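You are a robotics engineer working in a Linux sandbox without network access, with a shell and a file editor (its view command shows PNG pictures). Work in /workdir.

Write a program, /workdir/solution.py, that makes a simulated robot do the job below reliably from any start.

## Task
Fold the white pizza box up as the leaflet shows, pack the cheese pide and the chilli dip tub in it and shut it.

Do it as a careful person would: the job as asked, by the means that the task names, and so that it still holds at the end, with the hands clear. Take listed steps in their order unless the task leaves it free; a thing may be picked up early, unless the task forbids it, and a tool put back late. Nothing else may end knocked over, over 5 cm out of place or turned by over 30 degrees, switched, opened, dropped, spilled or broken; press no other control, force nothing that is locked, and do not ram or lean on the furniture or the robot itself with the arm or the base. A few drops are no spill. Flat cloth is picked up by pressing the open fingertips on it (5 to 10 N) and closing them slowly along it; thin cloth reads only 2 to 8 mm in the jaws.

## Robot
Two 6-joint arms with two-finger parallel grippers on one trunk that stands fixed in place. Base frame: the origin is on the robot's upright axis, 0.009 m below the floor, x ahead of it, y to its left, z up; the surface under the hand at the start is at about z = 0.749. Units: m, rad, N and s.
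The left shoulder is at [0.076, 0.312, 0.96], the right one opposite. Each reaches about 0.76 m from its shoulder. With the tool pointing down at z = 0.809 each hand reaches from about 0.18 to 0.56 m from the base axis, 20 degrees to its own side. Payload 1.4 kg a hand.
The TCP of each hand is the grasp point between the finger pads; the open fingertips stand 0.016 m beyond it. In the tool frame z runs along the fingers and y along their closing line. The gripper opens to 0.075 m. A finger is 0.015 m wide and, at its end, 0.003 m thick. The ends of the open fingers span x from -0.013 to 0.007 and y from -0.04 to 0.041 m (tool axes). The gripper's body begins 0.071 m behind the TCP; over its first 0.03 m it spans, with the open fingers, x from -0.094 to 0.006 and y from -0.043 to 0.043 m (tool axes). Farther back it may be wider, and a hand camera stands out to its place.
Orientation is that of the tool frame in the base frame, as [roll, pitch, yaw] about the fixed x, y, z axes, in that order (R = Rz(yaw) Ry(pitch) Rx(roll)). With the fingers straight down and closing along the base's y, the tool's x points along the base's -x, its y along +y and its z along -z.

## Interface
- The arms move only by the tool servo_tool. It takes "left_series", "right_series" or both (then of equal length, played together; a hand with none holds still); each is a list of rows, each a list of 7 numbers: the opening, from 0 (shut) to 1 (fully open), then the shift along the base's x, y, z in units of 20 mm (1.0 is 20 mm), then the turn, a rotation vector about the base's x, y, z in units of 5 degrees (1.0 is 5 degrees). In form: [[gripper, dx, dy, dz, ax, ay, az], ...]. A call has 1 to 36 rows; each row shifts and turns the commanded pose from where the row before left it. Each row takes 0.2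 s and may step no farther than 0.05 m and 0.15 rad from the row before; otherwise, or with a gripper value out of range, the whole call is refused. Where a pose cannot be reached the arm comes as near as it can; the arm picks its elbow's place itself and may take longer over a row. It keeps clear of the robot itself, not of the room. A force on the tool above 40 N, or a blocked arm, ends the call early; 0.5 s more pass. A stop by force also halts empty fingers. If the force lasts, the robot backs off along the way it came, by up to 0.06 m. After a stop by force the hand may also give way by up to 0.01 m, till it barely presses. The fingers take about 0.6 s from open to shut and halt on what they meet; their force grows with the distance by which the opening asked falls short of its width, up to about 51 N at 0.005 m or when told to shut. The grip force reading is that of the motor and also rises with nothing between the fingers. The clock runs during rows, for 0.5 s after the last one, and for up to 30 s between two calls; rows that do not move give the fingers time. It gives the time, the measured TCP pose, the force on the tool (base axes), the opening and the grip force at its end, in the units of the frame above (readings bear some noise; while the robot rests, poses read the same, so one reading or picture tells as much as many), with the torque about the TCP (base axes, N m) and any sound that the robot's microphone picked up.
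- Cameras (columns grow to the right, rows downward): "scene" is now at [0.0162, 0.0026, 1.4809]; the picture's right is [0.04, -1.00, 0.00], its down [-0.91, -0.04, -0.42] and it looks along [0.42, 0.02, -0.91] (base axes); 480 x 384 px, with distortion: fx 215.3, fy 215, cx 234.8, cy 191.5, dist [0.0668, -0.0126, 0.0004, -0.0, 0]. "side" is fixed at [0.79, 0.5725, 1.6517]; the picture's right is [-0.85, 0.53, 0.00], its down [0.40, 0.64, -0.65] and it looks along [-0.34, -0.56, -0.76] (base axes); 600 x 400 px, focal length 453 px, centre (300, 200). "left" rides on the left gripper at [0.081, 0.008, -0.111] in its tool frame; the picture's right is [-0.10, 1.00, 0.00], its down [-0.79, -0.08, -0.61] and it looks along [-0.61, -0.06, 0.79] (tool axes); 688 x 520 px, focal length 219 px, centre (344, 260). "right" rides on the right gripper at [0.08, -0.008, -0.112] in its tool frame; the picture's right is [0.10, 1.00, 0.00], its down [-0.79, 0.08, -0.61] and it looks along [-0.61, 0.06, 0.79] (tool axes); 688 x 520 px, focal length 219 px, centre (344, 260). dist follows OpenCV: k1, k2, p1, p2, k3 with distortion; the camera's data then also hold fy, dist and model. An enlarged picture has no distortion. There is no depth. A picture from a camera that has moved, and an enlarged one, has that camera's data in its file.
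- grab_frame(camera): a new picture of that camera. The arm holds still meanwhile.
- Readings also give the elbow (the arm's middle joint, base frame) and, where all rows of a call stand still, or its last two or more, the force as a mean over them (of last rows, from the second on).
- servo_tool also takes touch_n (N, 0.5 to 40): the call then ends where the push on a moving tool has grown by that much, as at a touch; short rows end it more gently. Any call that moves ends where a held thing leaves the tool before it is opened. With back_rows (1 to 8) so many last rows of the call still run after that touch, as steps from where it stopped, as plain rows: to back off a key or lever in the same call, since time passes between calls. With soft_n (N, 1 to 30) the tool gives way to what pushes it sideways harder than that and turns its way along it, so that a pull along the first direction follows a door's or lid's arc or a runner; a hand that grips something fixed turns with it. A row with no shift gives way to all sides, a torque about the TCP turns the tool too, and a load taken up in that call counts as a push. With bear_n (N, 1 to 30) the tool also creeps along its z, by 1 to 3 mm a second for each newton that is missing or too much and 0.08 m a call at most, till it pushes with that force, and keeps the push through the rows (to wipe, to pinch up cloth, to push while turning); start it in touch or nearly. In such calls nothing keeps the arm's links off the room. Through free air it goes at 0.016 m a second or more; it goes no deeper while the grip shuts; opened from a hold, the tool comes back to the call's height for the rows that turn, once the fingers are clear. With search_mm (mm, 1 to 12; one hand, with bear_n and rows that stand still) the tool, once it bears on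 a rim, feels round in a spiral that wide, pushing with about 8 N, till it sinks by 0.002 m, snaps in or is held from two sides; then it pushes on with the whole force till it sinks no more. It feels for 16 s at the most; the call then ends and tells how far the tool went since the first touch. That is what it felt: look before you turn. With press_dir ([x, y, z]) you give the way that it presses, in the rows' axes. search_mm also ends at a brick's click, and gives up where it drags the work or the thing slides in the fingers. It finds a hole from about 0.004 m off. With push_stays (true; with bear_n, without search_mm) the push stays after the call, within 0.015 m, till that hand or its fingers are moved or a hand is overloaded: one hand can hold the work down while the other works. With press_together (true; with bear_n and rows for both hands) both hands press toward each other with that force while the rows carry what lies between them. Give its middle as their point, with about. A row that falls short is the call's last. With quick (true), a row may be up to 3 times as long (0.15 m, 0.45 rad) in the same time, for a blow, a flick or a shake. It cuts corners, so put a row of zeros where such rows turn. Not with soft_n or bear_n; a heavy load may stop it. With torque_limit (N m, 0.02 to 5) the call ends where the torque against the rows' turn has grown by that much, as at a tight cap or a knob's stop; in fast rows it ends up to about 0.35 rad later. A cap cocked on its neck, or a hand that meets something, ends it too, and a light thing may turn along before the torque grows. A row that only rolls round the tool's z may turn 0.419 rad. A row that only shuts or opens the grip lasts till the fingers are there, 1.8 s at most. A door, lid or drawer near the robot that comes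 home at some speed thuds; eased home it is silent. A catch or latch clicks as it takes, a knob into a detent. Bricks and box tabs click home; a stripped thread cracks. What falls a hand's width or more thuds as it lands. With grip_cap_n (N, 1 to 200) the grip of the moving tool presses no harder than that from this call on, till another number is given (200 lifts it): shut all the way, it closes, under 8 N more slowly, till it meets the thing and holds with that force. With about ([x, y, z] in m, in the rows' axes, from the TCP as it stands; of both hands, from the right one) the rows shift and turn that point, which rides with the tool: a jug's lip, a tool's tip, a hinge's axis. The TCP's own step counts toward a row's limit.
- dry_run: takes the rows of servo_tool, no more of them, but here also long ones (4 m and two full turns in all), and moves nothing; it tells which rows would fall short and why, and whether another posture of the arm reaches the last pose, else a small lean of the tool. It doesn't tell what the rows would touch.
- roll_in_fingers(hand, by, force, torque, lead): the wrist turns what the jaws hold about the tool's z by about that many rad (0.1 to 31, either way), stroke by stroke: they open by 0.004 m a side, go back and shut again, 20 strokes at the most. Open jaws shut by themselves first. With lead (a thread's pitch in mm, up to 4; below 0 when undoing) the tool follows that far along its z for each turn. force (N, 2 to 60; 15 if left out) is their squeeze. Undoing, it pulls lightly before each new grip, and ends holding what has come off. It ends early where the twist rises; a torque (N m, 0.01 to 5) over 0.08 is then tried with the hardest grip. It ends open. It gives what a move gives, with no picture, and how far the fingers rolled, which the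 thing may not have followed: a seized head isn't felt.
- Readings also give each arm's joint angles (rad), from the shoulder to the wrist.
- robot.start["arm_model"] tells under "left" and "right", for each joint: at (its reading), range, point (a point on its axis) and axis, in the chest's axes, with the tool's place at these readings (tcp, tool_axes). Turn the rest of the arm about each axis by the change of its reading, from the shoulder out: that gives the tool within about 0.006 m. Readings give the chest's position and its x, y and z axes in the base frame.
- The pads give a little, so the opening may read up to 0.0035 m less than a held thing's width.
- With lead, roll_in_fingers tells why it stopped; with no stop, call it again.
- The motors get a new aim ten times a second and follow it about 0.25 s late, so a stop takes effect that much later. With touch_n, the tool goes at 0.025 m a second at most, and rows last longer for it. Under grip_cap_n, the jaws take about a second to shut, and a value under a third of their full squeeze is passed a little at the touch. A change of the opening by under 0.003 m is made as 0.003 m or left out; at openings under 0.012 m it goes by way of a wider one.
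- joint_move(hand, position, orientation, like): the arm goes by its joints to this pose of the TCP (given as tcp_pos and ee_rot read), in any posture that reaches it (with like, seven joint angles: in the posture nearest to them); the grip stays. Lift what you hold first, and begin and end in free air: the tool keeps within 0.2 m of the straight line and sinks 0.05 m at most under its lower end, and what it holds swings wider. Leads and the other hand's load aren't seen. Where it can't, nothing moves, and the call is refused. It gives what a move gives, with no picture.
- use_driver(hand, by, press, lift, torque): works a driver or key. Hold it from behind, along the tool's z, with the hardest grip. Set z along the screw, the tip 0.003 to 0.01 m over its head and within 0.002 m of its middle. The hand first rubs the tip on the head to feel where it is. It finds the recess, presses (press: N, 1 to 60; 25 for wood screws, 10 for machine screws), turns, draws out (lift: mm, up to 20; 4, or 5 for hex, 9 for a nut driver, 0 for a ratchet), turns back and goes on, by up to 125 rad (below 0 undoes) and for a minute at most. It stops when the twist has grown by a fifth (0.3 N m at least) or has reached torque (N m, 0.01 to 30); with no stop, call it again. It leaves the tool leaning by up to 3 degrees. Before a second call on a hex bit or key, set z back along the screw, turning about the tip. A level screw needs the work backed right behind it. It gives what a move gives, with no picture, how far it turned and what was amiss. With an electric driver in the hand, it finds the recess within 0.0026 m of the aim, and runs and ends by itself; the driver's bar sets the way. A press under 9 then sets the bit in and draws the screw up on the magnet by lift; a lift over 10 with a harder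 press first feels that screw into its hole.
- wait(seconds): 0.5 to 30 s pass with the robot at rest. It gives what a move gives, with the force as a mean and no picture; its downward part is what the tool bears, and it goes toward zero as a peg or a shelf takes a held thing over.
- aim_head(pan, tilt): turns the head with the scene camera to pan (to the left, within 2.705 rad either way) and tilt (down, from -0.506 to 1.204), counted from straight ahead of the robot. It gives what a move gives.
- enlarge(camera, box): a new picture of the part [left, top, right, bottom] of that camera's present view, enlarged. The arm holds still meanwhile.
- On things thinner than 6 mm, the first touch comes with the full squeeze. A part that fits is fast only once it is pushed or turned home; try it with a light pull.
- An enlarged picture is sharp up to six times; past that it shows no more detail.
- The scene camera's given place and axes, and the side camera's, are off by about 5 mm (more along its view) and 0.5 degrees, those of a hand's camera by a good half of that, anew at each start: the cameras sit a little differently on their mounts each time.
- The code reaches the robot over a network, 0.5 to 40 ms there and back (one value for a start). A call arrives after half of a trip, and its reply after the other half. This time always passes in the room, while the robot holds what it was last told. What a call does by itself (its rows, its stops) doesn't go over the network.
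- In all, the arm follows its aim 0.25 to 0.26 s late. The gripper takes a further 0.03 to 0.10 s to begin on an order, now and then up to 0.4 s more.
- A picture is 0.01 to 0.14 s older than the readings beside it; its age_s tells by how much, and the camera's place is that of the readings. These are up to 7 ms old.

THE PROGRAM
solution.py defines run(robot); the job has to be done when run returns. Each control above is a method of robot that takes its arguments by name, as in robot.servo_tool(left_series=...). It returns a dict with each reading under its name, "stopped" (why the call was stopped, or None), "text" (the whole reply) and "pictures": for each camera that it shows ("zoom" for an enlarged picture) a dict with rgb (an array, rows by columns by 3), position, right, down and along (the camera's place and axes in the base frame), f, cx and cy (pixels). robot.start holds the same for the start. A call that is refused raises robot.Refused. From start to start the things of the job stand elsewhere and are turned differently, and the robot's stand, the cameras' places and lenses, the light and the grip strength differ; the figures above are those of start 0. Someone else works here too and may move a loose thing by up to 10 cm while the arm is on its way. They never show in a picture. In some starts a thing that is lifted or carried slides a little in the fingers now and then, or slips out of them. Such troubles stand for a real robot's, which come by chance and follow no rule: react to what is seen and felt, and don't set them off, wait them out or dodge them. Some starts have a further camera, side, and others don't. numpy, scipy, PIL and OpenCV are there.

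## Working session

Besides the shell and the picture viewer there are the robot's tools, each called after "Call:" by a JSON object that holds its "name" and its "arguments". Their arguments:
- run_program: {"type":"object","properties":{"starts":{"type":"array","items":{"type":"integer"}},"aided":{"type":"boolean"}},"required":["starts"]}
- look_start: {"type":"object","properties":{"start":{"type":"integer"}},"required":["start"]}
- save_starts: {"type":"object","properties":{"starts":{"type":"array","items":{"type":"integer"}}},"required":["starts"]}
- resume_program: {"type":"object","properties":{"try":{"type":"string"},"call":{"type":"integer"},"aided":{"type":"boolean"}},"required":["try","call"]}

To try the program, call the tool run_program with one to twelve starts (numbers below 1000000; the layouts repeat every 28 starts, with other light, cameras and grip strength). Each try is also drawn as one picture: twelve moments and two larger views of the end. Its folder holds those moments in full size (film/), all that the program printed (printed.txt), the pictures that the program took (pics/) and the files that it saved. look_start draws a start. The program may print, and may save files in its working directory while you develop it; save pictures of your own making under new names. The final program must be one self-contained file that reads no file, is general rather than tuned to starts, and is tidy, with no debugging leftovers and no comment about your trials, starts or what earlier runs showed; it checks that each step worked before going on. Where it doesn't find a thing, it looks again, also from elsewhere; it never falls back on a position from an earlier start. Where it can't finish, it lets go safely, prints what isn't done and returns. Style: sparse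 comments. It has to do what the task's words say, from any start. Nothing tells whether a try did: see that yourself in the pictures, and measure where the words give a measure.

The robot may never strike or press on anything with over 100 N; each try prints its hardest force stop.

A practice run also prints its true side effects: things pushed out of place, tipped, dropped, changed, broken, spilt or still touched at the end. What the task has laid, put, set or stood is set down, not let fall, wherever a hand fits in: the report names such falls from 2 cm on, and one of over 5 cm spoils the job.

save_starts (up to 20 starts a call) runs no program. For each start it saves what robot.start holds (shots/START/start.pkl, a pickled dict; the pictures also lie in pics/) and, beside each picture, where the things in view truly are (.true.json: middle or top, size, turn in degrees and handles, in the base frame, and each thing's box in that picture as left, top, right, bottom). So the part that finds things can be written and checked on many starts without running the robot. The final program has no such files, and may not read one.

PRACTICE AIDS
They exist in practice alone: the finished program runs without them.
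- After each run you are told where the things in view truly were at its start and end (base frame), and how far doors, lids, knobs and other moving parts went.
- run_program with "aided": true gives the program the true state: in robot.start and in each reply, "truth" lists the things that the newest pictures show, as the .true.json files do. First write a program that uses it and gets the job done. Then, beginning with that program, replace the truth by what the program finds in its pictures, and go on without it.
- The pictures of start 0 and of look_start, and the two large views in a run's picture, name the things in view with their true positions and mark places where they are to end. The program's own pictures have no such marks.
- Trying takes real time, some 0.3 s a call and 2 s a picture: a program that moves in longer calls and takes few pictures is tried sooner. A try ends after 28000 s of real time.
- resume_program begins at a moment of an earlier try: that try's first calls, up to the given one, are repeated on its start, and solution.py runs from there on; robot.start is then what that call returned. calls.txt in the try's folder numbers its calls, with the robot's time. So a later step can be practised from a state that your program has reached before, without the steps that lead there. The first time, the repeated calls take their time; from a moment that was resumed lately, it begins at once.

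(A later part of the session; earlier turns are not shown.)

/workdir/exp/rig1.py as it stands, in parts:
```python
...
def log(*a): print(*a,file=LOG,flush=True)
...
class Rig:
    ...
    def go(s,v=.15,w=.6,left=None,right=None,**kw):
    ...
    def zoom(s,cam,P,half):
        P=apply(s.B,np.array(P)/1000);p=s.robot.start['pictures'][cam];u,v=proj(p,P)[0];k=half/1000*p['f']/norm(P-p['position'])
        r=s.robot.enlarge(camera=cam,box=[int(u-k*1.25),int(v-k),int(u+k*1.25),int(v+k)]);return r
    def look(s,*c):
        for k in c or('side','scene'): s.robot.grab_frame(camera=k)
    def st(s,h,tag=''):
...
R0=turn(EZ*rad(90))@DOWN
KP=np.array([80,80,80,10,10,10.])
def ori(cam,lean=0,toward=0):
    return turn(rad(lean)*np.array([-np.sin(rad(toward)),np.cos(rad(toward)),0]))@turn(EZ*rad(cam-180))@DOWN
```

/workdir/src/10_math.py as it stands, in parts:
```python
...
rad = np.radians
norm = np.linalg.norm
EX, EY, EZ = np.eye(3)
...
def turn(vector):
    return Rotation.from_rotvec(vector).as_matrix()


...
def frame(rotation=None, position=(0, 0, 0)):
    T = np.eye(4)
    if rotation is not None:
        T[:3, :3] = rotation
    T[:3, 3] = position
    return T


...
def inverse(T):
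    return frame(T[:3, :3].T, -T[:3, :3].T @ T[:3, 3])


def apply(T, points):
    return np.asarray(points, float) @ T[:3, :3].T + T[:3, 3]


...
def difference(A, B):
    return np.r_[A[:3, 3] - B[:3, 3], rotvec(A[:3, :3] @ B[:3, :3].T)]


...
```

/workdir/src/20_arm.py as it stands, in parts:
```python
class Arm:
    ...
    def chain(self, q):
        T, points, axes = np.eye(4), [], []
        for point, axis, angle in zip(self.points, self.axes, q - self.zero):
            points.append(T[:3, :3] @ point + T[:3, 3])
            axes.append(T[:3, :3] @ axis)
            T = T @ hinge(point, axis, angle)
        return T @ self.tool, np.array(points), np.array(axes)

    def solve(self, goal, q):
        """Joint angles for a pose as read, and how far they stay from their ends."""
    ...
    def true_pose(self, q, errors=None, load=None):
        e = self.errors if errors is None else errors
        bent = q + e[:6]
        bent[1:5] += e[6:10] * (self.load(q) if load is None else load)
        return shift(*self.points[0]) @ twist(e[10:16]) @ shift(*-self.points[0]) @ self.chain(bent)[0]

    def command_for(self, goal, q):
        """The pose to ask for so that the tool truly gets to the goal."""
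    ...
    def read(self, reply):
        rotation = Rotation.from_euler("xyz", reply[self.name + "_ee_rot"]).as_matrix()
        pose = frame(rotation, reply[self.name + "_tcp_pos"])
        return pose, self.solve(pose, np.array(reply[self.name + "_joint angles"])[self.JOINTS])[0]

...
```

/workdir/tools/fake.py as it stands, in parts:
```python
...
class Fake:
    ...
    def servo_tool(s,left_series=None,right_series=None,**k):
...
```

```bash
cd /workdir; python3 -c "
import numpy as np,glob
np.set_printoptions(precision=1,suppress=True,linewidth=160)
a=np.vstack([np.loadtxt(f)[:-4] for f in sorted(glob.glob('runs/*/kp.txt'))[-2:]]);E,U=a[:,:6],a[:,6:]
print((E*U).sum(0)/(E*E).sum(0),[round(np.corrcoef(E[:,i],U[:,i])[0,1],2).item() for i in range(6)],U.std(0))
k=np.argsort(-abs(U).sum(1))[:10]
print(np.c_[E[k]*1000,U[k]])"; sed -n 12,24p runs/015_start22/calls.txt | tr '\n' ';'
```

```text
[68.1 47.2 34.9  2.9  9.9  8.4] [0.84, 0.77, 0.54, 0.11, 0.93, 0.8] [1.  1.3 1.2 0.7 0.4 0.1]
[[  -2.2  100.    51.3   54.4  140.8  -29.9    0.2    6.8    4.3    0.9    1.2   -0.3]
 [  -1.6   78.9   41.3  -10.1   72.2  -10.7    0.5    6.3    3.9    0.3    0.6   -0.1]
 [  43.7    2.9  -21.9    3.  -112.7   34.2    3.    -1.2   -1.6   -1.    -1.2    0.4]
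 [  35.1  -22.6   -5.4   14.6  -93.7   27.8    3.    -0.8    0.8    1.4   -1.1    0.3]
 [  20.5   -4.9  -21.8   29.5  -47.    19.2    2.2    0.3    1.8    1.7   -0.8    0.2]
 [  39.3  -12.7  -20.6   21.7 -109.6   32.2    2.9   -1.    -1.    -0.4   -1.2    0.4]
 [  -0.8   12.8  -29.2   28.9   -8.8   -7.9   -1.1   -1.3   -2.3   -1.7    0.    -0.1]
 [  30.1  -23.3   -5.5   17.1  -75.8   28.     2.4   -1.3   -0.5    0.2   -1.1    0.3]
 [  19.   -15.4    9.5   -4.5  -62.3   18.6    1.3    0.6    1.8    1.3   -0.6    0.1]
 [  -1.5   11.4  -10.6    8.9  -28.6   -2.2    1.6    0.1    1.3    1.4   -0.5    0.2]]
12 15.4 s servo_tool;13 17.1 s servo_tool;14 18.9 s servo_tool;15 18.9 s grab_frame;16 18.9 s grab_frame;17 20.6 s servo_tool;18 25.9 s servo_tool;19 26.0 s grab_frame;20 26.0 s grab_frame;21 27.5 s servo_tool;22 29.4 s servo_tool;23 31.2 s servo_tool;24 33.1 s servo_tool;
```

```bash
cd /workdir; cat >> exp/rig1.py <<'E'
FLEX=np.array([.001,.001,.0015,.009,.013,.013])
def loaded(b,h):
    A=b.arm[h];q=A.read(b.r)[1];qc=A.solve(b.cmd[h],q)[0]
    return q-FLEX*KP*(qc-q),qc
def drive(b,h,way,gain=.8,tag=None,v=.05):
    A=b.arm[h];qt,qc=loaded(b,h);off=(qc-qt)
    for P,R in way:
        G=frame(R,np.array(P)/1000-R@b.pt[h]);b.goal[h]=G
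        qd=A.command_for(b.B@G,qt)[1];qq=np.clip(qd+off,A.limits[:,0]+.02,A.limits[:,1]-.02);C=A.chain(qq)[0];d=difference(C,b.cmd[h])
        n=max(1,int(np.ceil(norm(d[:3])/(v*.2))),int(np.ceil(norm(d[3:])/.1)))
        b.r=b.robot.servo_tool(**{h+'_series':[[b.g[h],*map(float,d[:3]/n/.02),*map(float,d[3:]/n/rad(5))]]*n});b.cmd[h]=C
        if 'out of reach' in b.r['text'] or b.r['stopped']: log('!!',[l for l in b.r['text'].split('\n') if 'row' in l])
        qt,qc=loaded(b,h);off=off+gain*(qd-qt)
    T,P,X=A.chain(qt);J=np.r_[np.cross(X,apply(T,b.pt[h])-P).T,X.T]
    F=np.linalg.solve(J.T,KP*(qc-A.read(b.r)[1]))
    if tag: b.st(h,f"{tag} {np.round(1000*apply(inverse(b.B)@A.true_pose(qt),b.pt[h]))} f{np.round(F[:3]@b.B[:3,:3],1)}")
E
cat src/10_math.py src/20_arm.py exp/rig1.py - > solution.py <<'E'
def run(robot):
    b=Rig(robot)
    b.pt['left']=np.array([-.007,.0375,.016])
    def O(tilt,roll,yaw): return turn(-EZ*rad(yaw))@turn(-EY*rad(tilt))@turn(-EX*rad(roll))@R0
    b.go(right=[((140,0,40),ori(-90,10,0),0)],left=[((-171,-10,30),O(7,0,8),1)])
    b.go(right=[((140,0,1),),((140,0,0),None,None,(0,0,-18))],left=[((-170,-10,-7),)],v=.05);b.look('scene')
    b.go(left=[((-168,-10,-3),),((-164,-10,-1),None,None,(3.5,0,-1.5))],v=.02);b.st('left')
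    b.go(left=[((-164,-10,16),None,None,(3.5,0,0))]+[((-164,-10,16),O(*o),None,(3.5,0,0)) for o in((7,-15,8),(7,-30,8),(15,-30,-8),(35,-25,-8),(50,-15,-8))],v=.03,w=.3);b.st('left')
    b.go(left=[((-152,-10,6),O(50,0,0),None,(1,0,0))],v=.03,w=.3);b.st('left','in')
    b.go(right=[((140,0,40),),((50,-10,40),ori(-90,15,0)),((50,-10,0),),((50,-10,0),None,None,(-2,0,-25))],v=.07);b.st('left','held')
    drive(b,'left',[((-152,-10,6),O(50,0,0))]*2,tag='s')
    back=20
    for a in(30,45,60,75,90,105,120,135,150):
        f=lambda k:((-121.5-30*np.cos(rad(k-10)),-10,max(4,30*np.sin(rad(k-10)))),O(max(0,50-k/2),0,0))
        drive(b,'left',[f(k) for k in np.arange(back,a,8)]+[f(a)]*3,tag=f'push{a}')
        if a in(90,135): b.look('left');b.zoom('scene',(-120,0,20),100)
        back=max(15,a-55)
        drive(b,'left',[f(k) for k in np.linspace(a,back,4)]+[f(back)],tag='free')
    for i in range(1,5):
        b.r=robot.wait(seconds=2**i);b.st('left','w')
E
```

```text
(no output)
```

Call:
{"name": "run_program", "arguments": {"starts": [22], "aided": true}}

```text
start 22: the program ran to its end; ended at 161 s after 154 calls; force stops 0; side effects: st box is still touched; st box left side is still touched; picture: runs/016_start22/film.png
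truly, at the start (base frame, m): white pizza box middle [0.436, -0.026, 0.741], turned -110.0 degrees; cheese pide middle [0.458, 0.376, 0.757], turned -125.0 degrees; white pizza box inside top [0.438, -0.027, 0.743], turned -110.0 degrees; chilli dip tub middle [0.398, -0.252, 0.756], turned -40.0 degrees; white pizza box left front ear middle [0.393, 0.142, 0.741], turned to -0.0 degrees (shut 90.0, open 0.0); white pizza box left side middle [0.484, 0.11, 0.741], turned to 0.0 degrees (shut 90.0, open 0.0); white pizza box wall top middle [0.323, 0.014, 0.741], turned to -0.0 degrees (shut 90.0, open 0.0); white pizza box inner wall middle [0.299, 0.022, 0.741], turned to -0.0 degrees (shut 90.0, open 0.0); white pizza box front wall middle [0.347, 0.005, 0.741], turned to -0.0 degrees (shut 90.0, open 0.0); white pizza box left back ear middle [0.573, 0.078, 0.741], turned to 0.0 degrees (shut 90.0, open 0.0); pide board middle [0.458, 0.376, 0.743], turned 147.0 degrees; white pizza box back wall middle [0.525, -0.058, 0.741], turned to -0.0 degrees (shut 90.0, open 0.0); white pizza box right front ear middle [0.297, -0.13, 0.741], turned to -0.0 degrees (shut 90.0, open 0.0); white pizza box left lid wing middle [0.656, 0.038, 0.741], turned to 0.0 degrees (shut 90.0, open 0.0); white pizza box right side middle [0.388, -0.162, 0.741], turned to 0.0 degrees (shut 90.0, open 0.0); white pizza box lid middle [0.609, -0.088, 0.741], turned to -0.0 degrees (shut 90.0, open 0.0)
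truly, at the end (base frame, m): white pizza box middle [0.435, -0.027, 0.741], turned -110.0 degrees; cheese pide middle [0.458, 0.376, 0.757], turned -125.0 degrees; white pizza box inside top [0.436, -0.028, 0.743], turned -110.0 degrees; chilli dip tub middle [0.353, -0.322, 0.756], turned -40.0 degrees; white pizza box left side middle [0.475, 0.087, 0.764], turned to 91.0 degrees (shut 90.0, open 0.0); white pizza box left front ear middle [0.384, 0.12, 0.764], turned to -1.2 degrees (shut 90.0, open 0.0); white pizza box right side middle [0.387, -0.163, 0.742], turned to 1.3 degrees (shut 90.0, open 0.0); white pizza box front wall middle [0.346, 0.004, 0.742], turned to 0.4 degrees (shut 90.0, open 0.0); white pizza box back wall middle [0.524, -0.059, 0.741], turned to 0.0 degrees (shut 90.0, open 0.0); white pizza box left back ear middle [0.564, 0.056, 0.764], turned to -1.2 degrees (shut 90.0, open 0.0); white pizza box wall top middle [0.321, 0.013, 0.742], turned to -0.0 degrees (shut 90.0, open 0.0); white pizza box right front ear middle [0.295, -0.131, 0.742], turned to 0.1 degrees (shut 90.0, open 0.0); white pizza box right back ear middle [0.475, -0.194, 0.742], turned to 0.1 degrees (shut 90.0, open 0.0); white pizza box inner wall middle [0.298, 0.021, 0.742], turned to -0.0 degrees (shut 90.0, open 0.0); white pizza box lid middle [0.607, -0.088, 0.741], turned to -0.0 degrees (shut 90.0, open 0.0); white pizza box right lid wing middle [0.565, -0.216, 0.742], turned to 1.4 degrees (shut 90.0, open 0.0)
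truly, parts that move: white pizza box left front ear turns from 90 (shut) to 0 (open) degrees: -0 at the start, -3.4 to -0 on the way, -1.2 at the end; white pizza box left side turns from 90 (shut) to 0 (open) degrees: 0 at the start, 0 to 136.1 on the way, 91 at the end; white pizza box wall top turns from 90 (shut) to 0 (open) degrees: -0 at the start, -0 to -0 on the way, -0 at the end; white pizza box inner wall turns from 90 (shut) to 0 (open) degrees: -0 at the start, -0 to -0 on the way, -0 at the end; white pizza box front wall turns from 90 (shut) to 0 (open) degrees: -0 at the start, -0 to 0.7 on the way, 0.4 at the end; white pizza box left back ear turns from 90 (shut) to 0 (open) degrees: 0 at the start, -3.3 to 0 on the way, -1.2 at the end; white pizza box back wall turns from 90 (shut) to 0 (open) degrees: -0 at the start, -0 to 1.5 on the way, 0 at the end; white pizza box right front ear turns from 90 (shut) to 0 (open) degrees: -0 at the start, -0 to 0.1 on the way, 0.1 at the end
```

```bash
cd /workdir; tools/lg | awk '!/!!/ || n++<4' | sed 's/ l \[.*F \[[^]]*\]//; s/[A-Z]*=1 //g'
```

```text
 
 RS=6 BW=2 RW=2 box [ 1. 0. 13.] -109.0 6
in RS=4 RW=2 box [1. 0. 9.] -109.0 4
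held LS=18 RW=2
s [-154. -11. 1.] f[-5.6 16.5 1.4] LS=14 RW=2
push30 [-151. -10. 13.] f[ 5.4 -5.9 2.9] LS=33 RW=2
free [-147. -8. 6.] f[-2.8 18.4 -0.4] LS=27 FW=1
push45 [-148. -10. 20.] f[ 3.8 -7.1 3.6] LS=44 RW=2
free [-147. -9. 5.] f[-3.8 14.4 -0.3] LS=27 FW=1
push60 [-143. -11. 24.] f[2.9 4.2 2.9] LS=55 RW=2
free [-146. -7. 6.] f[-1. 2.4 -0.8] LS=29 FW=1
push75 [-138. -9. 31.] f[ 4.6 10.9 0.8] LS=65 RW=1
free [-147. -9. 6.] f[-6.8 22.2 -0.7] LS=35 FW=1
push90 [-127. -9. 29.] f[ 3.3 -3.5 -0.9] LS=80 RW=1
free [-142. -8. 15.] f[-4.8 18.4 -0.1] LS=47 RW=1
push105 [-121. -9. 31.] f[ 3.5 5.6 -2.1] LS=91 RW=1
free [-139. -10. 23.] f[-1.7 12.4 0.8] LS=60 RW=1
push120 [-113. -10. 26.] f[ 6.3 11.5 -1.6] LS=107 RW=1
free [-131. -10. 23.] f[-0.9 23.4 2.8] LS=69 RW=1
push135 [-104. -9. 24.] f[ 9.6 28. -0.9] LS=126 RW=1
free [-127. -14. 23.] f[ 0.9 13.9 2.7] LS=79 RW=1
push150 [-99. -8. 23.] f[ 3.7 6.1 -5.6] LS=136 LF=-2 LB=-2 RW=1
free [-121. -18. 21.] f[1. 3.5 2. ] LS=91 LF=-1 LB=-1 RW=1
w LS=91 LF=-1 LB=-1 RW=1
w LS=91 LF=-1 LB=-1 RW=1
w LS=91 LF=-1 LB=-1 RW=1
w LS=91 LF=-1 LB=-1 RW=1
```

```bash
cd /workdir && ls && ls src exp tools runs && cat src/10_math.py src/20_arm.py
```

```text
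exp
pics
runs
shots
solution.py
src
start0
tools
exp:
base0.py
base1.py
cal13.pkl
cal19.pkl
cal22.pkl
fit0.py
fit13.pkl
fit19.pkl
fit22.pkl
kin.py
rig1.py
shape0.py

runs:
003_start4
004_start4
005_start13
006_start13
007_start19
008_start13
008_start19
008_start22
009_start19
010_start19
011_start19
012_start13
013_start19
014_start22
015_start22
016_start22

src:
10_math.py
20_arm.py

tools:
cal1.py
cal2.py
cal3.py
dry.py
fake.py
fric.py
geom.py
kp.py
lg
mont.py
rect.py
survey.py
import cv2
import numpy as np
from scipy.optimize import least_squares
from scipy.spatial.transform import Rotation

rad = np.radians
norm = np.linalg.norm
EX, EY, EZ = np.eye(3)
DOWN = np.diag([-1.0, 1.0, -1.0])
HANDS = ("left", "right")


class Failed(Exception):
    pass


def turn(vector):
    return Rotation.from_rotvec(vector).as_matrix()


def rotvec(matrix):
    return Rotation.from_matrix(matrix).as_rotvec()


def unit(v):
    v = np.asarray(v, float)
    return v / np.maximum(norm(v, axis=-1, keepdims=True), 1e-12)


def wrap(angle):
    return (angle + np.pi) % (2 * np.pi) - np.pi


def frame(rotation=None, position=(0, 0, 0)):
    T = np.eye(4)
    if rotation is not None:
        T[:3, :3] = rotation
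    T[:3, 3] = position
    return T


def shift(x, y, z):
    return frame(None, (x, y, z))


def inverse(T):
    return frame(T[:3, :3].T, -T[:3, :3].T @ T[:3, 3])


def apply(T, points):
    return np.asarray(points, float) @ T[:3, :3].T + T[:3, 3]


def hinge(point, axis, angle):
    x, y, z = axis
    K = np.array([[0, -z, y], [z, 0, -x], [-y, x, 0]])
    R = np.eye(3) + np.sin(angle) * K + (1 - np.cos(angle)) * K @ K
    return frame(R, point - R @ point)


def twist(x):
    return frame(turn(x[3:6]), x[:3])


def difference(A, B):
    return np.r_[A[:3, 3] - B[:3, 3], rotvec(A[:3, :3] @ B[:3, :3].T)]


def nudged(T, x):
    return frame(turn(x[3:6]) @ T[:3, :3], T[:3, 3] + x[:3])


class Arm:
    """Kinematics of one arm, as read from its motors and as it truly stands."""

    JOINTS = [0, 1, 3, 4, 5, 6]
    # Expected spread of: joint zeros, joint sag per N m, shoulder mount, camera mount.
    SPREAD = np.r_[[0.05] * 6, 0.003, 0.004, 0.01, 0.01, [0.006] * 3, [0.012] * 3, [0.003] * 3, [0.006] * 3]

    def __init__(self, start, name):
        model = start["arm_model"][name]
        chest = np.array([0, 0, start["chest position"][2]])
        self.name = name
        self.side = 1 if name == "left" else -1
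        self.zero = np.array(model["at"])[self.JOINTS]
        self.limits = np.array(model["range"])[self.JOINTS]
        self.points = np.array(model["point"])[self.JOINTS] + chest
        self.axes = unit(np.array(model["axis"])[self.JOINTS])
        self.tool = frame(turn(rotvec(np.array(model["tool_axes"]).T)), np.array(model["tcp"]) + chest)
        self.errors = np.zeros(len(self.SPREAD))

    def chain(self, q):
        T, points, axes = np.eye(4), [], []
        for point, axis, angle in zip(self.points, self.axes, q - self.zero):
            points.append(T[:3, :3] @ point + T[:3, 3])
            axes.append(T[:3, :3] @ axis)
            T = T @ hinge(point, axis, angle)
        return T @ self.tool, np.array(points), np.array(axes)

    def solve(self, goal, q):
        """Joint angles for a pose as read, and how far they stay from their ends."""
        q = np.array(q, float)
        for _ in range(30):
            T, points, axes = self.chain(q)
            error = difference(goal, T) * [1, 1, 1, 0.2, 0.2, 0.2]
            if norm(error) < 2e-5:
                break
            J = np.r_[np.cross(axes, T[:3, 3] - points).T, 0.2 * axes.T]
            step = np.linalg.solve(J.T @ J + 1e-5 * np.eye(6), J.T @ error)
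            q += step * min(1, 0.4 / np.abs(step).max())
        if norm(error) > 1e-3:
            return q, -1 - norm(error)
        return q, min((q - self.limits[:, 0]).min(), (self.limits[:, 1] - q).min())

    def load(self, q):
        T, p, axes = self.chain(q)
        centres = np.array([(p[1] + p[2]) / 2, (p[2] + p[3]) / 2, p[4], p[5], p[5] + 0.04 * T[:3, 2]])
        weights = np.array([12.7, 9.8, 4.4, 3.9, 6.9])
        levers = np.array([weights[j - 1:] @ (centres[j - 1:] - p[j]) for j in range(1, 5)])
        return levers[:, 0] * axes[1:5, 1] - levers[:, 1] * axes[1:5, 0]

    def true_pose(self, q, errors=None, load=None):
        e = self.errors if errors is None else errors
        bent = q + e[:6]
        bent[1:5] += e[6:10] * (self.load(q) if load is None else load)
        return shift(*self.points[0]) @ twist(e[10:16]) @ shift(*-self.points[0]) @ self.chain(bent)[0]

    def command_for(self, goal, q):
        """The pose to ask for so that the tool truly gets to the goal."""
        for _ in range(6):
            miss = difference(goal, self.true_pose(q))
            command = nudged(self.chain(q)[0], miss)
            q, margin = self.solve(command, q)
            if margin < -1 or (norm(miss[:3]) < 0.002 and norm(miss[3:]) < 0.01):
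                break
        return command, q, margin

    def read(self, reply):
        rotation = Rotation.from_euler("xyz", reply[self.name + "_ee_rot"]).as_matrix()
        pose = frame(rotation, reply[self.name + "_tcp_pos"])
        return pose, self.solve(pose, np.array(reply[self.name + "_joint angles"])[self.JOINTS])[0]

    def calibrate(self, sightings):
        """Fit the errors to sightings: (joint angles, camera on the tool, true camera, weights)."""
        loads = [self.load(s[0]) for s in sightings]

        def residuals(x):
            e = x * self.SPREAD
            misses = np.array([weights @ difference(self.true_pose(q, e, load) @ mount @ twist(e[16:]), seen)
                               for (q, mount, seen, weights), load in zip(sightings, loads)])
            return np.r_[(misses * trust[:, None]).ravel(), x]

        trust = np.ones(len(sightings))
        x = self.errors / self.SPREAD
        for _ in range(4):
            fit = least_squares(residuals, x, max_nfev=4)
            x = fit.x
            misses = norm(fit.fun[:-len(x)].reshape(-1, 6), axis=1) / trust
            trust = 1 / np.hypot(1, misses / max(3, np.median(misses)))
        self.errors = x * self.SPREAD
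        return misses
```

```bash
cd /workdir && cat exp/rig1.py exp/shape0.py && cat tools/fake.py tools/lg
```

```text
import pickle
np.set_printoptions(precision=4,suppress=True,linewidth=160)
LOG=open('log.txt','w')
def log(*a): print(*a,file=LOG,flush=True)
SHORT={'right side':'RS','left side':'LS','right front ear':'RF','left front ear':'LF','right back ear':'RB','left back ear':'LB','front wall':'FW','wall top':'WT','inner wall':'IW','back wall':'BW','lid':'LID','right lid wing':'RW','left lid wing':'LW','lid flap':'FL'}
def proj(p,P):
    d=np.atleast_2d(P)-p['position'];z=d@p['along'];x=d@p['right']/z;y=d@p['down']/z
    if 'dist' in p:
        k=p['dist'];r2=x*x+y*y;s=1+k[0]*r2+k[1]*r2*r2+k[4]*r2**3
        x,y=x*s,y*s
    return np.c_[p['cx']+p['f']*x,p['cy']+p.get('fy',p['f'])*y]
class Rig:
    def __init__(s,robot):
        s.robot=robot;s.r=robot.start;s.arm={h:Arm(s.r,h) for h in HANDS}
        s.cmd={h:s.arm[h].read(s.r)[0] for h in HANDS};s.g={h:min(1,s.r[h+'_finger_gap']/.075) for h in HANDS}
        c=[t for t in s.r['truth'] if t['name']=='white pizza box'][0]['centre']
        for n in(13,19,22):
            E,cc,B=pickle.load(open(f'/workdir/exp/cal{n}.pkl','rb'))
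            if norm(cc[:2]-c[:2])<.003: break
        for h in HANDS: s.arm[h].errors=E[h]
        s.B=frame(B,cc);s.goal={h:s.pose(h) for h in HANDS};s.pt={h:np.array([0,0,.016]) for h in HANDS}
    def pose(s,h): return inverse(s.B)@s.arm[h].true_pose(s.arm[h].read(s.r)[1])
    def at(s,h): return apply(s.pose(h),s.pt[h])
    def rows(s,h,way,v,w):
        out=[];q=s.arm[h].read(s.r)[1]
        for x in way:
            R=s.goal[h][:3,:3] if len(x)<2 or x[1] is None else x[1];g1=s.g[h] if len(x)<3 or x[2] is None else x[2]
            G=frame(R,np.array(x[0])/1000-R@s.pt[h]);s.goal[h]=G
            C,q,m=s.arm[h].command_for(s.B@G,q)
            if len(x)>3:
                T,P,X=s.arm[h].chain(q);C=s.arm[h].chain(q+np.cross(X,apply(T,s.pt[h])-P)@(s.B[:3,:3]@np.array(x[3]))/KP)[0]
            d=difference(C,s.cmd[h])
            n=max(1,int(np.ceil(norm(d[:3])/(v*.2))),int(np.ceil(norm(d[3:])/(w*.2))))
            for i in range(n): out.append([float(np.clip(s.g[h]+(g1-s.g[h])*(i+1)/n,0,1)),*map(float,d[:3]/n/.02),*map(float,d[3:]/n/rad(5))])
            s.cmd[h]=C;s.g[h]=g1
        return out
    def go(s,v=.15,w=.6,left=None,right=None,**kw):
        S={h:s.rows(h,x,v,w) for h,x in(('left',left),('right',right)) if x}
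        n=max(map(len,S.values()))
        for h in S: S[h]+=[[s.g[h],0,0,0,0,0,0]]*(n-len(S[h]))
        for i in range(0,n,36):
            s.r=s.robot.servo_tool(**{h+'_series':x[i:i+36] for h,x in S.items()},**kw)
            extra=[l for l in s.r['text'].split('\n') if not l.startswith(('left_','right_','chest','head','time_s','left joints allow','right joints allow','stops so'))]
            if extra: log('   !!',extra)
            if s.r['stopped']:
                for h in S: s.cmd[h]=s.arm[h].read(s.r)[0]
                return False
        return True
    def zoom(s,cam,P,half):
        P=apply(s.B,np.array(P)/1000);p=s.robot.start['pictures'][cam];u,v=proj(p,P)[0];k=half/1000*p['f']/norm(P-p['position'])
        r=s.robot.enlarge(camera=cam,box=[int(u-k*1.25),int(v-k),int(u+k*1.25),int(v+k)]);return r
    def look(s,*c):
        for k in c or('side','scene'): s.robot.grab_frame(camera=k)
    def st(s,h,tag=''):
        T={t['name']:t for t in s.r['truth']};b=T.get('white pizza box')
        a=' '.join(f"{SHORT[n[16:]]}={t['now']:.0f}" for n,t in T.items() if 'now' in t and abs(t['now'])>.5)
        if b:
            d=apply(inverse(s.B),b['centre'])*1000-[0,0,1.5]
            if norm(d)>1.5 or b['tilt']: a+=f" box {np.round(d)} {b['yaw']} {b['tilt']}"
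        T,q=s.arm[h].read(s.r);_,P,X=s.arm[h].chain(q)
        print(*(s.arm[h].solve(s.cmd[h],q)[0]-q),*-(np.cross(X,T[:3,3]-P)@s.r[h+'_ft_force']+X@s.r[h+'_wrist_torque']),file=open('kp.txt','a'))
        log(tag,h[0],np.round(1000*s.at(h),1),'e',np.round(1000*(s.at(h)-apply(s.goal[h],s.pt[h]))).astype(int),'F',np.round(np.array(s.r[h+'_ft_force'])@s.B[:3,:3]).astype(int),a)
R0=turn(EZ*rad(90))@DOWN
KP=np.array([80,80,80,10,10,10.])
def ori(cam,lean=0,toward=0):
    return turn(rad(lean)*np.array([-np.sin(rad(toward)),np.cos(rad(toward)),0]))@turn(EZ*rad(cam-180))@DOWN
FLEX=np.array([.001,.001,.0015,.009,.013,.013])
def loaded(b,h):
    A=b.arm[h];q=A.read(b.r)[1];qc=A.solve(b.cmd[h],q)[0]
    return q-FLEX*KP*(qc-q),qc
def drive(b,h,way,gain=.8,tag=None,v=.05):
    A=b.arm[h];qt,qc=loaded(b,h);off=(qc-qt)
    for P,R in way:
        G=frame(R,np.array(P)/1000-R@b.pt[h]);b.goal[h]=G
        qd=A.command_for(b.B@G,qt)[1];qq=np.clip(qd+off,A.limits[:,0]+.02,A.limits[:,1]-.02);C=A.chain(qq)[0];d=difference(C,b.cmd[h])
        n=max(1,int(np.ceil(norm(d[:3])/(v*.2))),int(np.ceil(norm(d[3:])/.1)))
        b.r=b.robot.servo_tool(**{h+'_series':[[b.g[h],*map(float,d[:3]/n/.02),*map(float,d[3:]/n/rad(5))]]*n});b.cmd[h]=C
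        if 'out of reach' in b.r['text'] or b.r['stopped']: log('!!',[l for l in b.r['text'].split('\n') if 'row' in l])
        qt,qc=loaded(b,h);off=off+gain*(qd-qt)
    T,P,X=A.chain(qt);J=np.r_[np.cross(X,apply(T,b.pt[h])-P).T,X.T]
    F=np.linalg.solve(J.T,KP*(qc-A.read(b.r)[1]))
    if tag: b.st(h,f"{tag} {np.round(1000*apply(inverse(b.B)@A.true_pose(qt),b.pt[h]))} f{np.round(F[:3]@b.B[:3,:3],1)}")
def seg(a,b,r,n,name): return [(*p,r,name) for p in np.linspace(a,b,n)]
def balls(A,q,g):
    T,P,X=A.chain(q);L=[];t=lambda *p:apply(T,p)
    for s in(1,-1):
        y=g*.0375
        for z,x0,r in((.013,-.008,.003),(0,-.014,.004),(-.015,-.022,.006),(-.03,-.03,.008),(-.045,-.04,.011),(-.06,-.08,.012)):
            L+=seg(t(.006-r,s*(y+r),z),t(x0,s*(y+r),z),r,2 if z>-.02 else 4,0)
        L+=seg(t(-.006,s*.031,-.083),t(-.082,s*.031,-.083),.012,4,1)
    L+=seg(t(-.006,0,-.083),t(-.082,0,-.083),.012,2,1)
    L+=seg(t(-.044,0,-.11),t(-.044,0,-.175),.03,4,2)
    L+=seg(t(0,0,-.127),t(.07,.008*A.side,-.124),.007,5,3)+[(*t(.09,.009*A.side,-.123),.018,3)]
    w=t(-.044,0,-.166);f=unit(P[4]-w)
    L+=seg(w+f*.04,w+f*.06,.03,2,4)+seg(P[3]+X[3]*.015,P[3]-X[3]*.015,.03,2,5)
    up=np.cross(X[2],unit(P[3]-P[2]));up*=np.sign(up[2])
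    L+=seg(P[3],P[2]+up*.05,.028,10,6)+seg(P[2],P[1],.035,8,7)
    return np.array(L)
def gap(a,b):
    d=norm(a[:,None,:3]-b[None,:,:3],axis=2)-a[:,None,3]-b[None,:,3];i,j=np.unravel_index(d.argmin(),d.shape)
    return d[i,j],int(a[i,4]),int(b[j,4])
def plate(a):
    a=a[a[:,4]<7];d=np.hypot(np.maximum(a[:,0]-.15,0),np.maximum(a[:,2]-.885,0))-a[:,3];i=d.argmin()
    return d[i],int(a[i,4]),a[i]
import sys,os,pickle
exec(open('solution.py').read().replace("open('log.txt','w')","open('/dev/null','w')").replace("'kp.txt'","'/dev/null'"));exec(open('exp/shape0.py').read())
n=int(sys.argv[1]);st=pickle.load(open(f'exp/fit{n}.pkl','rb'))[0];st['pictures']=pickle.load(open(f'shots/{n}/start.pkl','rb'))['pictures']
Z=pickle.load(open(f'exp/cal{n}.pkl','rb'))[1][2]
class Fake:
    def __init__(s):
        s.start=st;s.A={h:Arm(st,h) for h in HANDS};s.T={h:s.A[h].read(st)[0] for h in HANDS};s.q={h:s.A[h].read(st)[1] for h in HANDS};s.g=dict(left=1,right=1);s.n=0;s.r=dict(st);s.bad=0
    def servo_tool(s,left_series=None,right_series=None,**k):
        S={h:x for h,x in(('left',left_series),('right',right_series)) if x};s.n+=1;W=[]
        for i in range(len(list(S.values())[0])):
            m=dict(left=9,right=9)
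            for h in S:
                r=np.array(S[h][i]);s.g[h]=r[0];s.T[h]=nudged(s.T[h],np.r_[r[1:4]*.02,r[4:]*rad(5)]);s.q[h],m[h]=s.A[h].solve(s.T[h],s.q[h])
            b={h:balls(s.A[h],s.q[h],s.g[h]) for h in HANDS}
            W.append((m['left'],m['right'],*gap(b['left'],b['right']),*[plate(b[h])[0] for h in HANDS],*[(b[h][:,2]-b[h][:,3])[b[h][:,4]>0].min()-Z for h in HANDS]))
        W=np.array(W);w=W.min(0)
        if min(w[:2])<.05 or w[2]<.022 or min(w[5:])<.012:
            s.bad+=1
            if s.bad<12: print(s.n,'jm',w[:2].round(2),'gap',round(w[2]*1000),W[W[:,2].argmin(),3:5],'plate',(w[5:7]*1000).round(),'table',(w[7:]*1000).round(),*[s.q[h].round(1) for h in S])
        for h in HANDS:
            s.r[h+'_tcp_pos']=s.T[h][:3,3];s.r[h+'_ee_rot']=Rotation.from_matrix(s.T[h][:3,:3]).as_euler('xyz');s.r[h+'_joint angles']=np.insert(s.q[h],2,0)
        return dict(s.r)
    def __getattr__(s,n): return lambda **k:dict(s.r)
f=Fake();run(f);print('calls',f.n,'bad',f.bad)
#!/bin/bash
d=$(ls -d /workdir/runs/*|tail -${1:-1}|head -1); cut -c1-${2:-170} $d/log.txt | sed 's/  */ /g'
```

```bash
cd /workdir && cat exp/fit0.py tools/cal3.py && sed -n '/^def run/,$p' solution.py && ls runs/016_start22 runs/016_start22/pics start0/pics
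```

```text
from scipy.optimize import least_squares
HALF=np.array([(100.2,285.4),(111.6,249.5),(117.6,249.5),(117.6,242.3),(153.7,227.9),(153.7,163.7),(146,148.6),(139,137.9),(130,128.7),(124.5,125),(117.6,123.5),(117.6,120.8),(154.1,120.8),(164.4,101.1),(164.4,68.2),(166.5,68.2),(166.5,-68.2),(164.4,-68.2),(164.4,-105.7),(154.7,-125.6),(125.3,-125.6),(125.3,-116.5),(118.5,-116.5),(115.8,-165.1),(85.2,-165.1),(82.8,-168.2),(52,-168.2),(49.7,-165.1)])/1000
OUT=np.vstack([HALF,HALF[::-1]*[-1,1]])
def outline(step=.005):
    P=[];N=[]
    for a,b in zip(OUT,np.roll(OUT,-1,0)):
        L=np.linalg.norm(b-a)
        if L<.012: continue
        t=(b-a)/L;n=max(1,int((L-.006)/step))
        for s in np.linspace(.003,L-.003,n+1): P.append([*(a+t*s),.003]);N.append([-t[1],t[0],0])
    return np.array(P),np.array(N)
OP,ON=outline()
def samp(im,uv):
    uv=(uv-.5).astype(np.float32)
    return cv2.remap(im,uv[...,0],uv[...,1],cv2.INTER_LINEAR,borderMode=cv2.BORDER_CONSTANT,borderValue=0)
def masks(rgb):
    f=cv2.GaussianBlur(rgb.astype(np.float32),(0,0),1);r,g,b=f.transpose(2,0,1)
    green=(g>1.08*r)&(g>1.15*b)&(g>30)
    white=(f.min(2)>.72*f.max(2))&(f.min(2)>110)
    return white,green
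def moved(p,x):
    Q=rv(x[3:]);q=dict(p);q['position']=p['position']+x[:3]
    for k in('right','down','along'): q[k]=Q@p[k]
    return q
def fitcam(p,c,B):
    white,green=masks(p['rgb']);W=cv2.GaussianBlur(p['rgb'].min(2).astype(np.float32),(0,0),.7)
    P=OP@B.T+c;N=ON@B.T
    wf,gf=[cv2.GaussianBlur(m.astype(np.float32),(0,0),2) for m in(white,green)]
    ok=(P-p['position'])@p['along']>.03;P=P[ok];N=N[ok]
    if len(P)<30: return None
    best=None
    for x in np.stack(np.meshgrid(*[D(np.arange(-7.5,8,2.5))]*3),-1).reshape(-1,3):
        q=moved(p,np.r_[0,0,0,x]);s=(samp(wf,proj(q,P-.008*N)[None])*samp(gf,proj(q,P+.008*N)[None])).sum()
        if best is None or s>best[0]: best=(s,x)
    x=np.r_[0,0,0,best[1]]
    for rng in(14,8,5,3,3):
        q=moved(p,x);uv=proj(q,P);t=proj(q,P+.001*np.cross(N,[0,0,1]))-uv;n=np.c_[-t[:,1],t[:,0]];n/=np.linalg.norm(n,axis=1)[:,None]
        n*=np.sign((n*(proj(q,P+.001*N)-uv)).sum(1))[:,None]
        s=np.arange(-rng,rng+.01,.25);L=uv[:,None]+n[:,None]*s[None,:,None]
        g=samp(W,L-n[:,None]*.75)-samp(W,L+n[:,None]*.75)
        g*=(samp(wf,L-n[:,None]*4)>.5)&(samp(gf,L+n[:,None]*7)>.4)
        k=g.argmax(1);ok=(g.max(1)>15)&(k>0)&(k<len(s)-1)
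        if ok.sum()<25: return None
        m=(uv+n*s[k][:,None])[ok];nn=n[ok]
        r=least_squares(lambda x:np.r_[((proj(moved(p,x),P[ok])-m)*nn).sum(1),x[:3]/.02,x[3:]/.2],x,loss='cauchy',f_scale=rng/6,x_scale=[.001]*3+[.005]*3);x=r.x
    C=np.linalg.inv(r.jac.T@r.jac)
    return dict(x=x,P=P[ok],m=m,n=nn,res=np.median(abs(r.fun)),sd=np.sqrt(np.diag(C)))
__name__='x';exec(open('tools/cal1.py').read())
for f in('10_math','20_arm'): exec(open(f'src/{f}.py').read())
def camT(p): return frame(turn(rotvec(np.array([p['right'],p['down'],p['along']]).T)),p['position'])
for s in(13,19,22):
    st,c,B,obs=pickle.load(open(f'exp/fit{s}.pkl','rb'));E={}
    for h in HANDS:
        A=Arm(st,h);S=[]
        for _,r,p,cmd,f in [o for o in obs if o[0]==h]:
            T,q=A.read(r);x=f['x'];g=lambda x:((proj(moved(p,x),f['P'])-f['m'])*f['n']).sum(1)
            J=np.array([(g(x+e*1e-5)-g(x))/1e-5 for e in np.eye(6)]).T
            C=np.linalg.inv(J.T@J/1.0**2+np.eye(6)*100)+np.diag([.0004]*3+[.002]*3)**2
            S.append((q,inverse(T)@camT(p),camT(moved(p,x)),np.linalg.cholesky(np.linalg.inv(C)).T))
        t=time.time();m=A.calibrate(S);E[h]=A.errors.copy()
        print(s,h,round(time.time()-t,1),np.round(np.sort(m)[[0,len(m)//2,-3,-2,-1]],1),np.round(A.errors*1000).astype(int))
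        for n in(6,10,14):
            A2=Arm(st,h);A2.calibrate(S[:n]);e=np.array([difference(A2.true_pose(q[0]),A.true_pose(q[0]))[:3] for q in S])*1000
            print('   n',n,np.round(np.sqrt((e**2).mean(0)),1),np.round(abs(e).max(0),1),end='')
        print()
    pickle.dump((E,c,B),open(f'exp/cal{s}.pkl','wb'))
def run(robot):
    b=Rig(robot)
    b.pt['left']=np.array([-.007,.0375,.016])
    def O(tilt,roll,yaw): return turn(-EZ*rad(yaw))@turn(-EY*rad(tilt))@turn(-EX*rad(roll))@R0
    b.go(right=[((140,0,40),ori(-90,10,0),0)],left=[((-171,-10,30),O(7,0,8),1)])
    b.go(right=[((140,0,1),),((140,0,0),None,None,(0,0,-18))],left=[((-170,-10,-7),)],v=.05);b.look('scene')
    b.go(left=[((-168,-10,-3),),((-164,-10,-1),None,None,(3.5,0,-1.5))],v=.02);b.st('left')
    b.go(left=[((-164,-10,16),None,None,(3.5,0,0))]+[((-164,-10,16),O(*o),None,(3.5,0,0)) for o in((7,-15,8),(7,-30,8),(15,-30,-8),(35,-25,-8),(50,-15,-8))],v=.03,w=.3);b.st('left')
    b.go(left=[((-152,-10,6),O(50,0,0),None,(1,0,0))],v=.03,w=.3);b.st('left','in')
    b.go(right=[((140,0,40),),((50,-10,40),ori(-90,15,0)),((50,-10,0),),((50,-10,0),None,None,(-2,0,-25))],v=.07);b.st('left','held')
    drive(b,'left',[((-152,-10,6),O(50,0,0))]*2,tag='s')
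    back=20
    for a in(30,45,60,75,90,105,120,135,150):
        f=lambda k:((-121.5-30*np.cos(rad(k-10)),-10,max(4,30*np.sin(rad(k-10)))),O(max(0,50-k/2),0,0))
        drive(b,'left',[f(k) for k in np.arange(back,a,8)]+[f(a)]*3,tag=f'push{a}')
        if a in(90,135): b.look('left');b.zoom('scene',(-120,0,20),100)
        back=max(15,a-55)
        drive(b,'left',[f(k) for k in np.linspace(a,back,4)]+[f(back)],tag='free')
    for i in range(1,5):
        b.r=robot.wait(seconds=2**i);b.st('left','w')
runs/016_start22:
calls.txt
film
film.png
kp.txt
log.txt
pics
printed.txt
solution.py

runs/016_start22/pics:
000_left.json
000_left.png
000_right.json
000_right.png
000_scene.json
000_scene.png
000_side.json
000_side.png
004_scene.json
004_scene.png
086_left.json
086_left.png
087_zoom.json
087_zoom.png
146_left.json
146_left.png
147_zoom.json
147_zoom.png

start0/pics:
000_left.json
000_left.png
000_right.json
000_right.png
000_scene.json
000_scene.png
000_side.json
000_side.png
```

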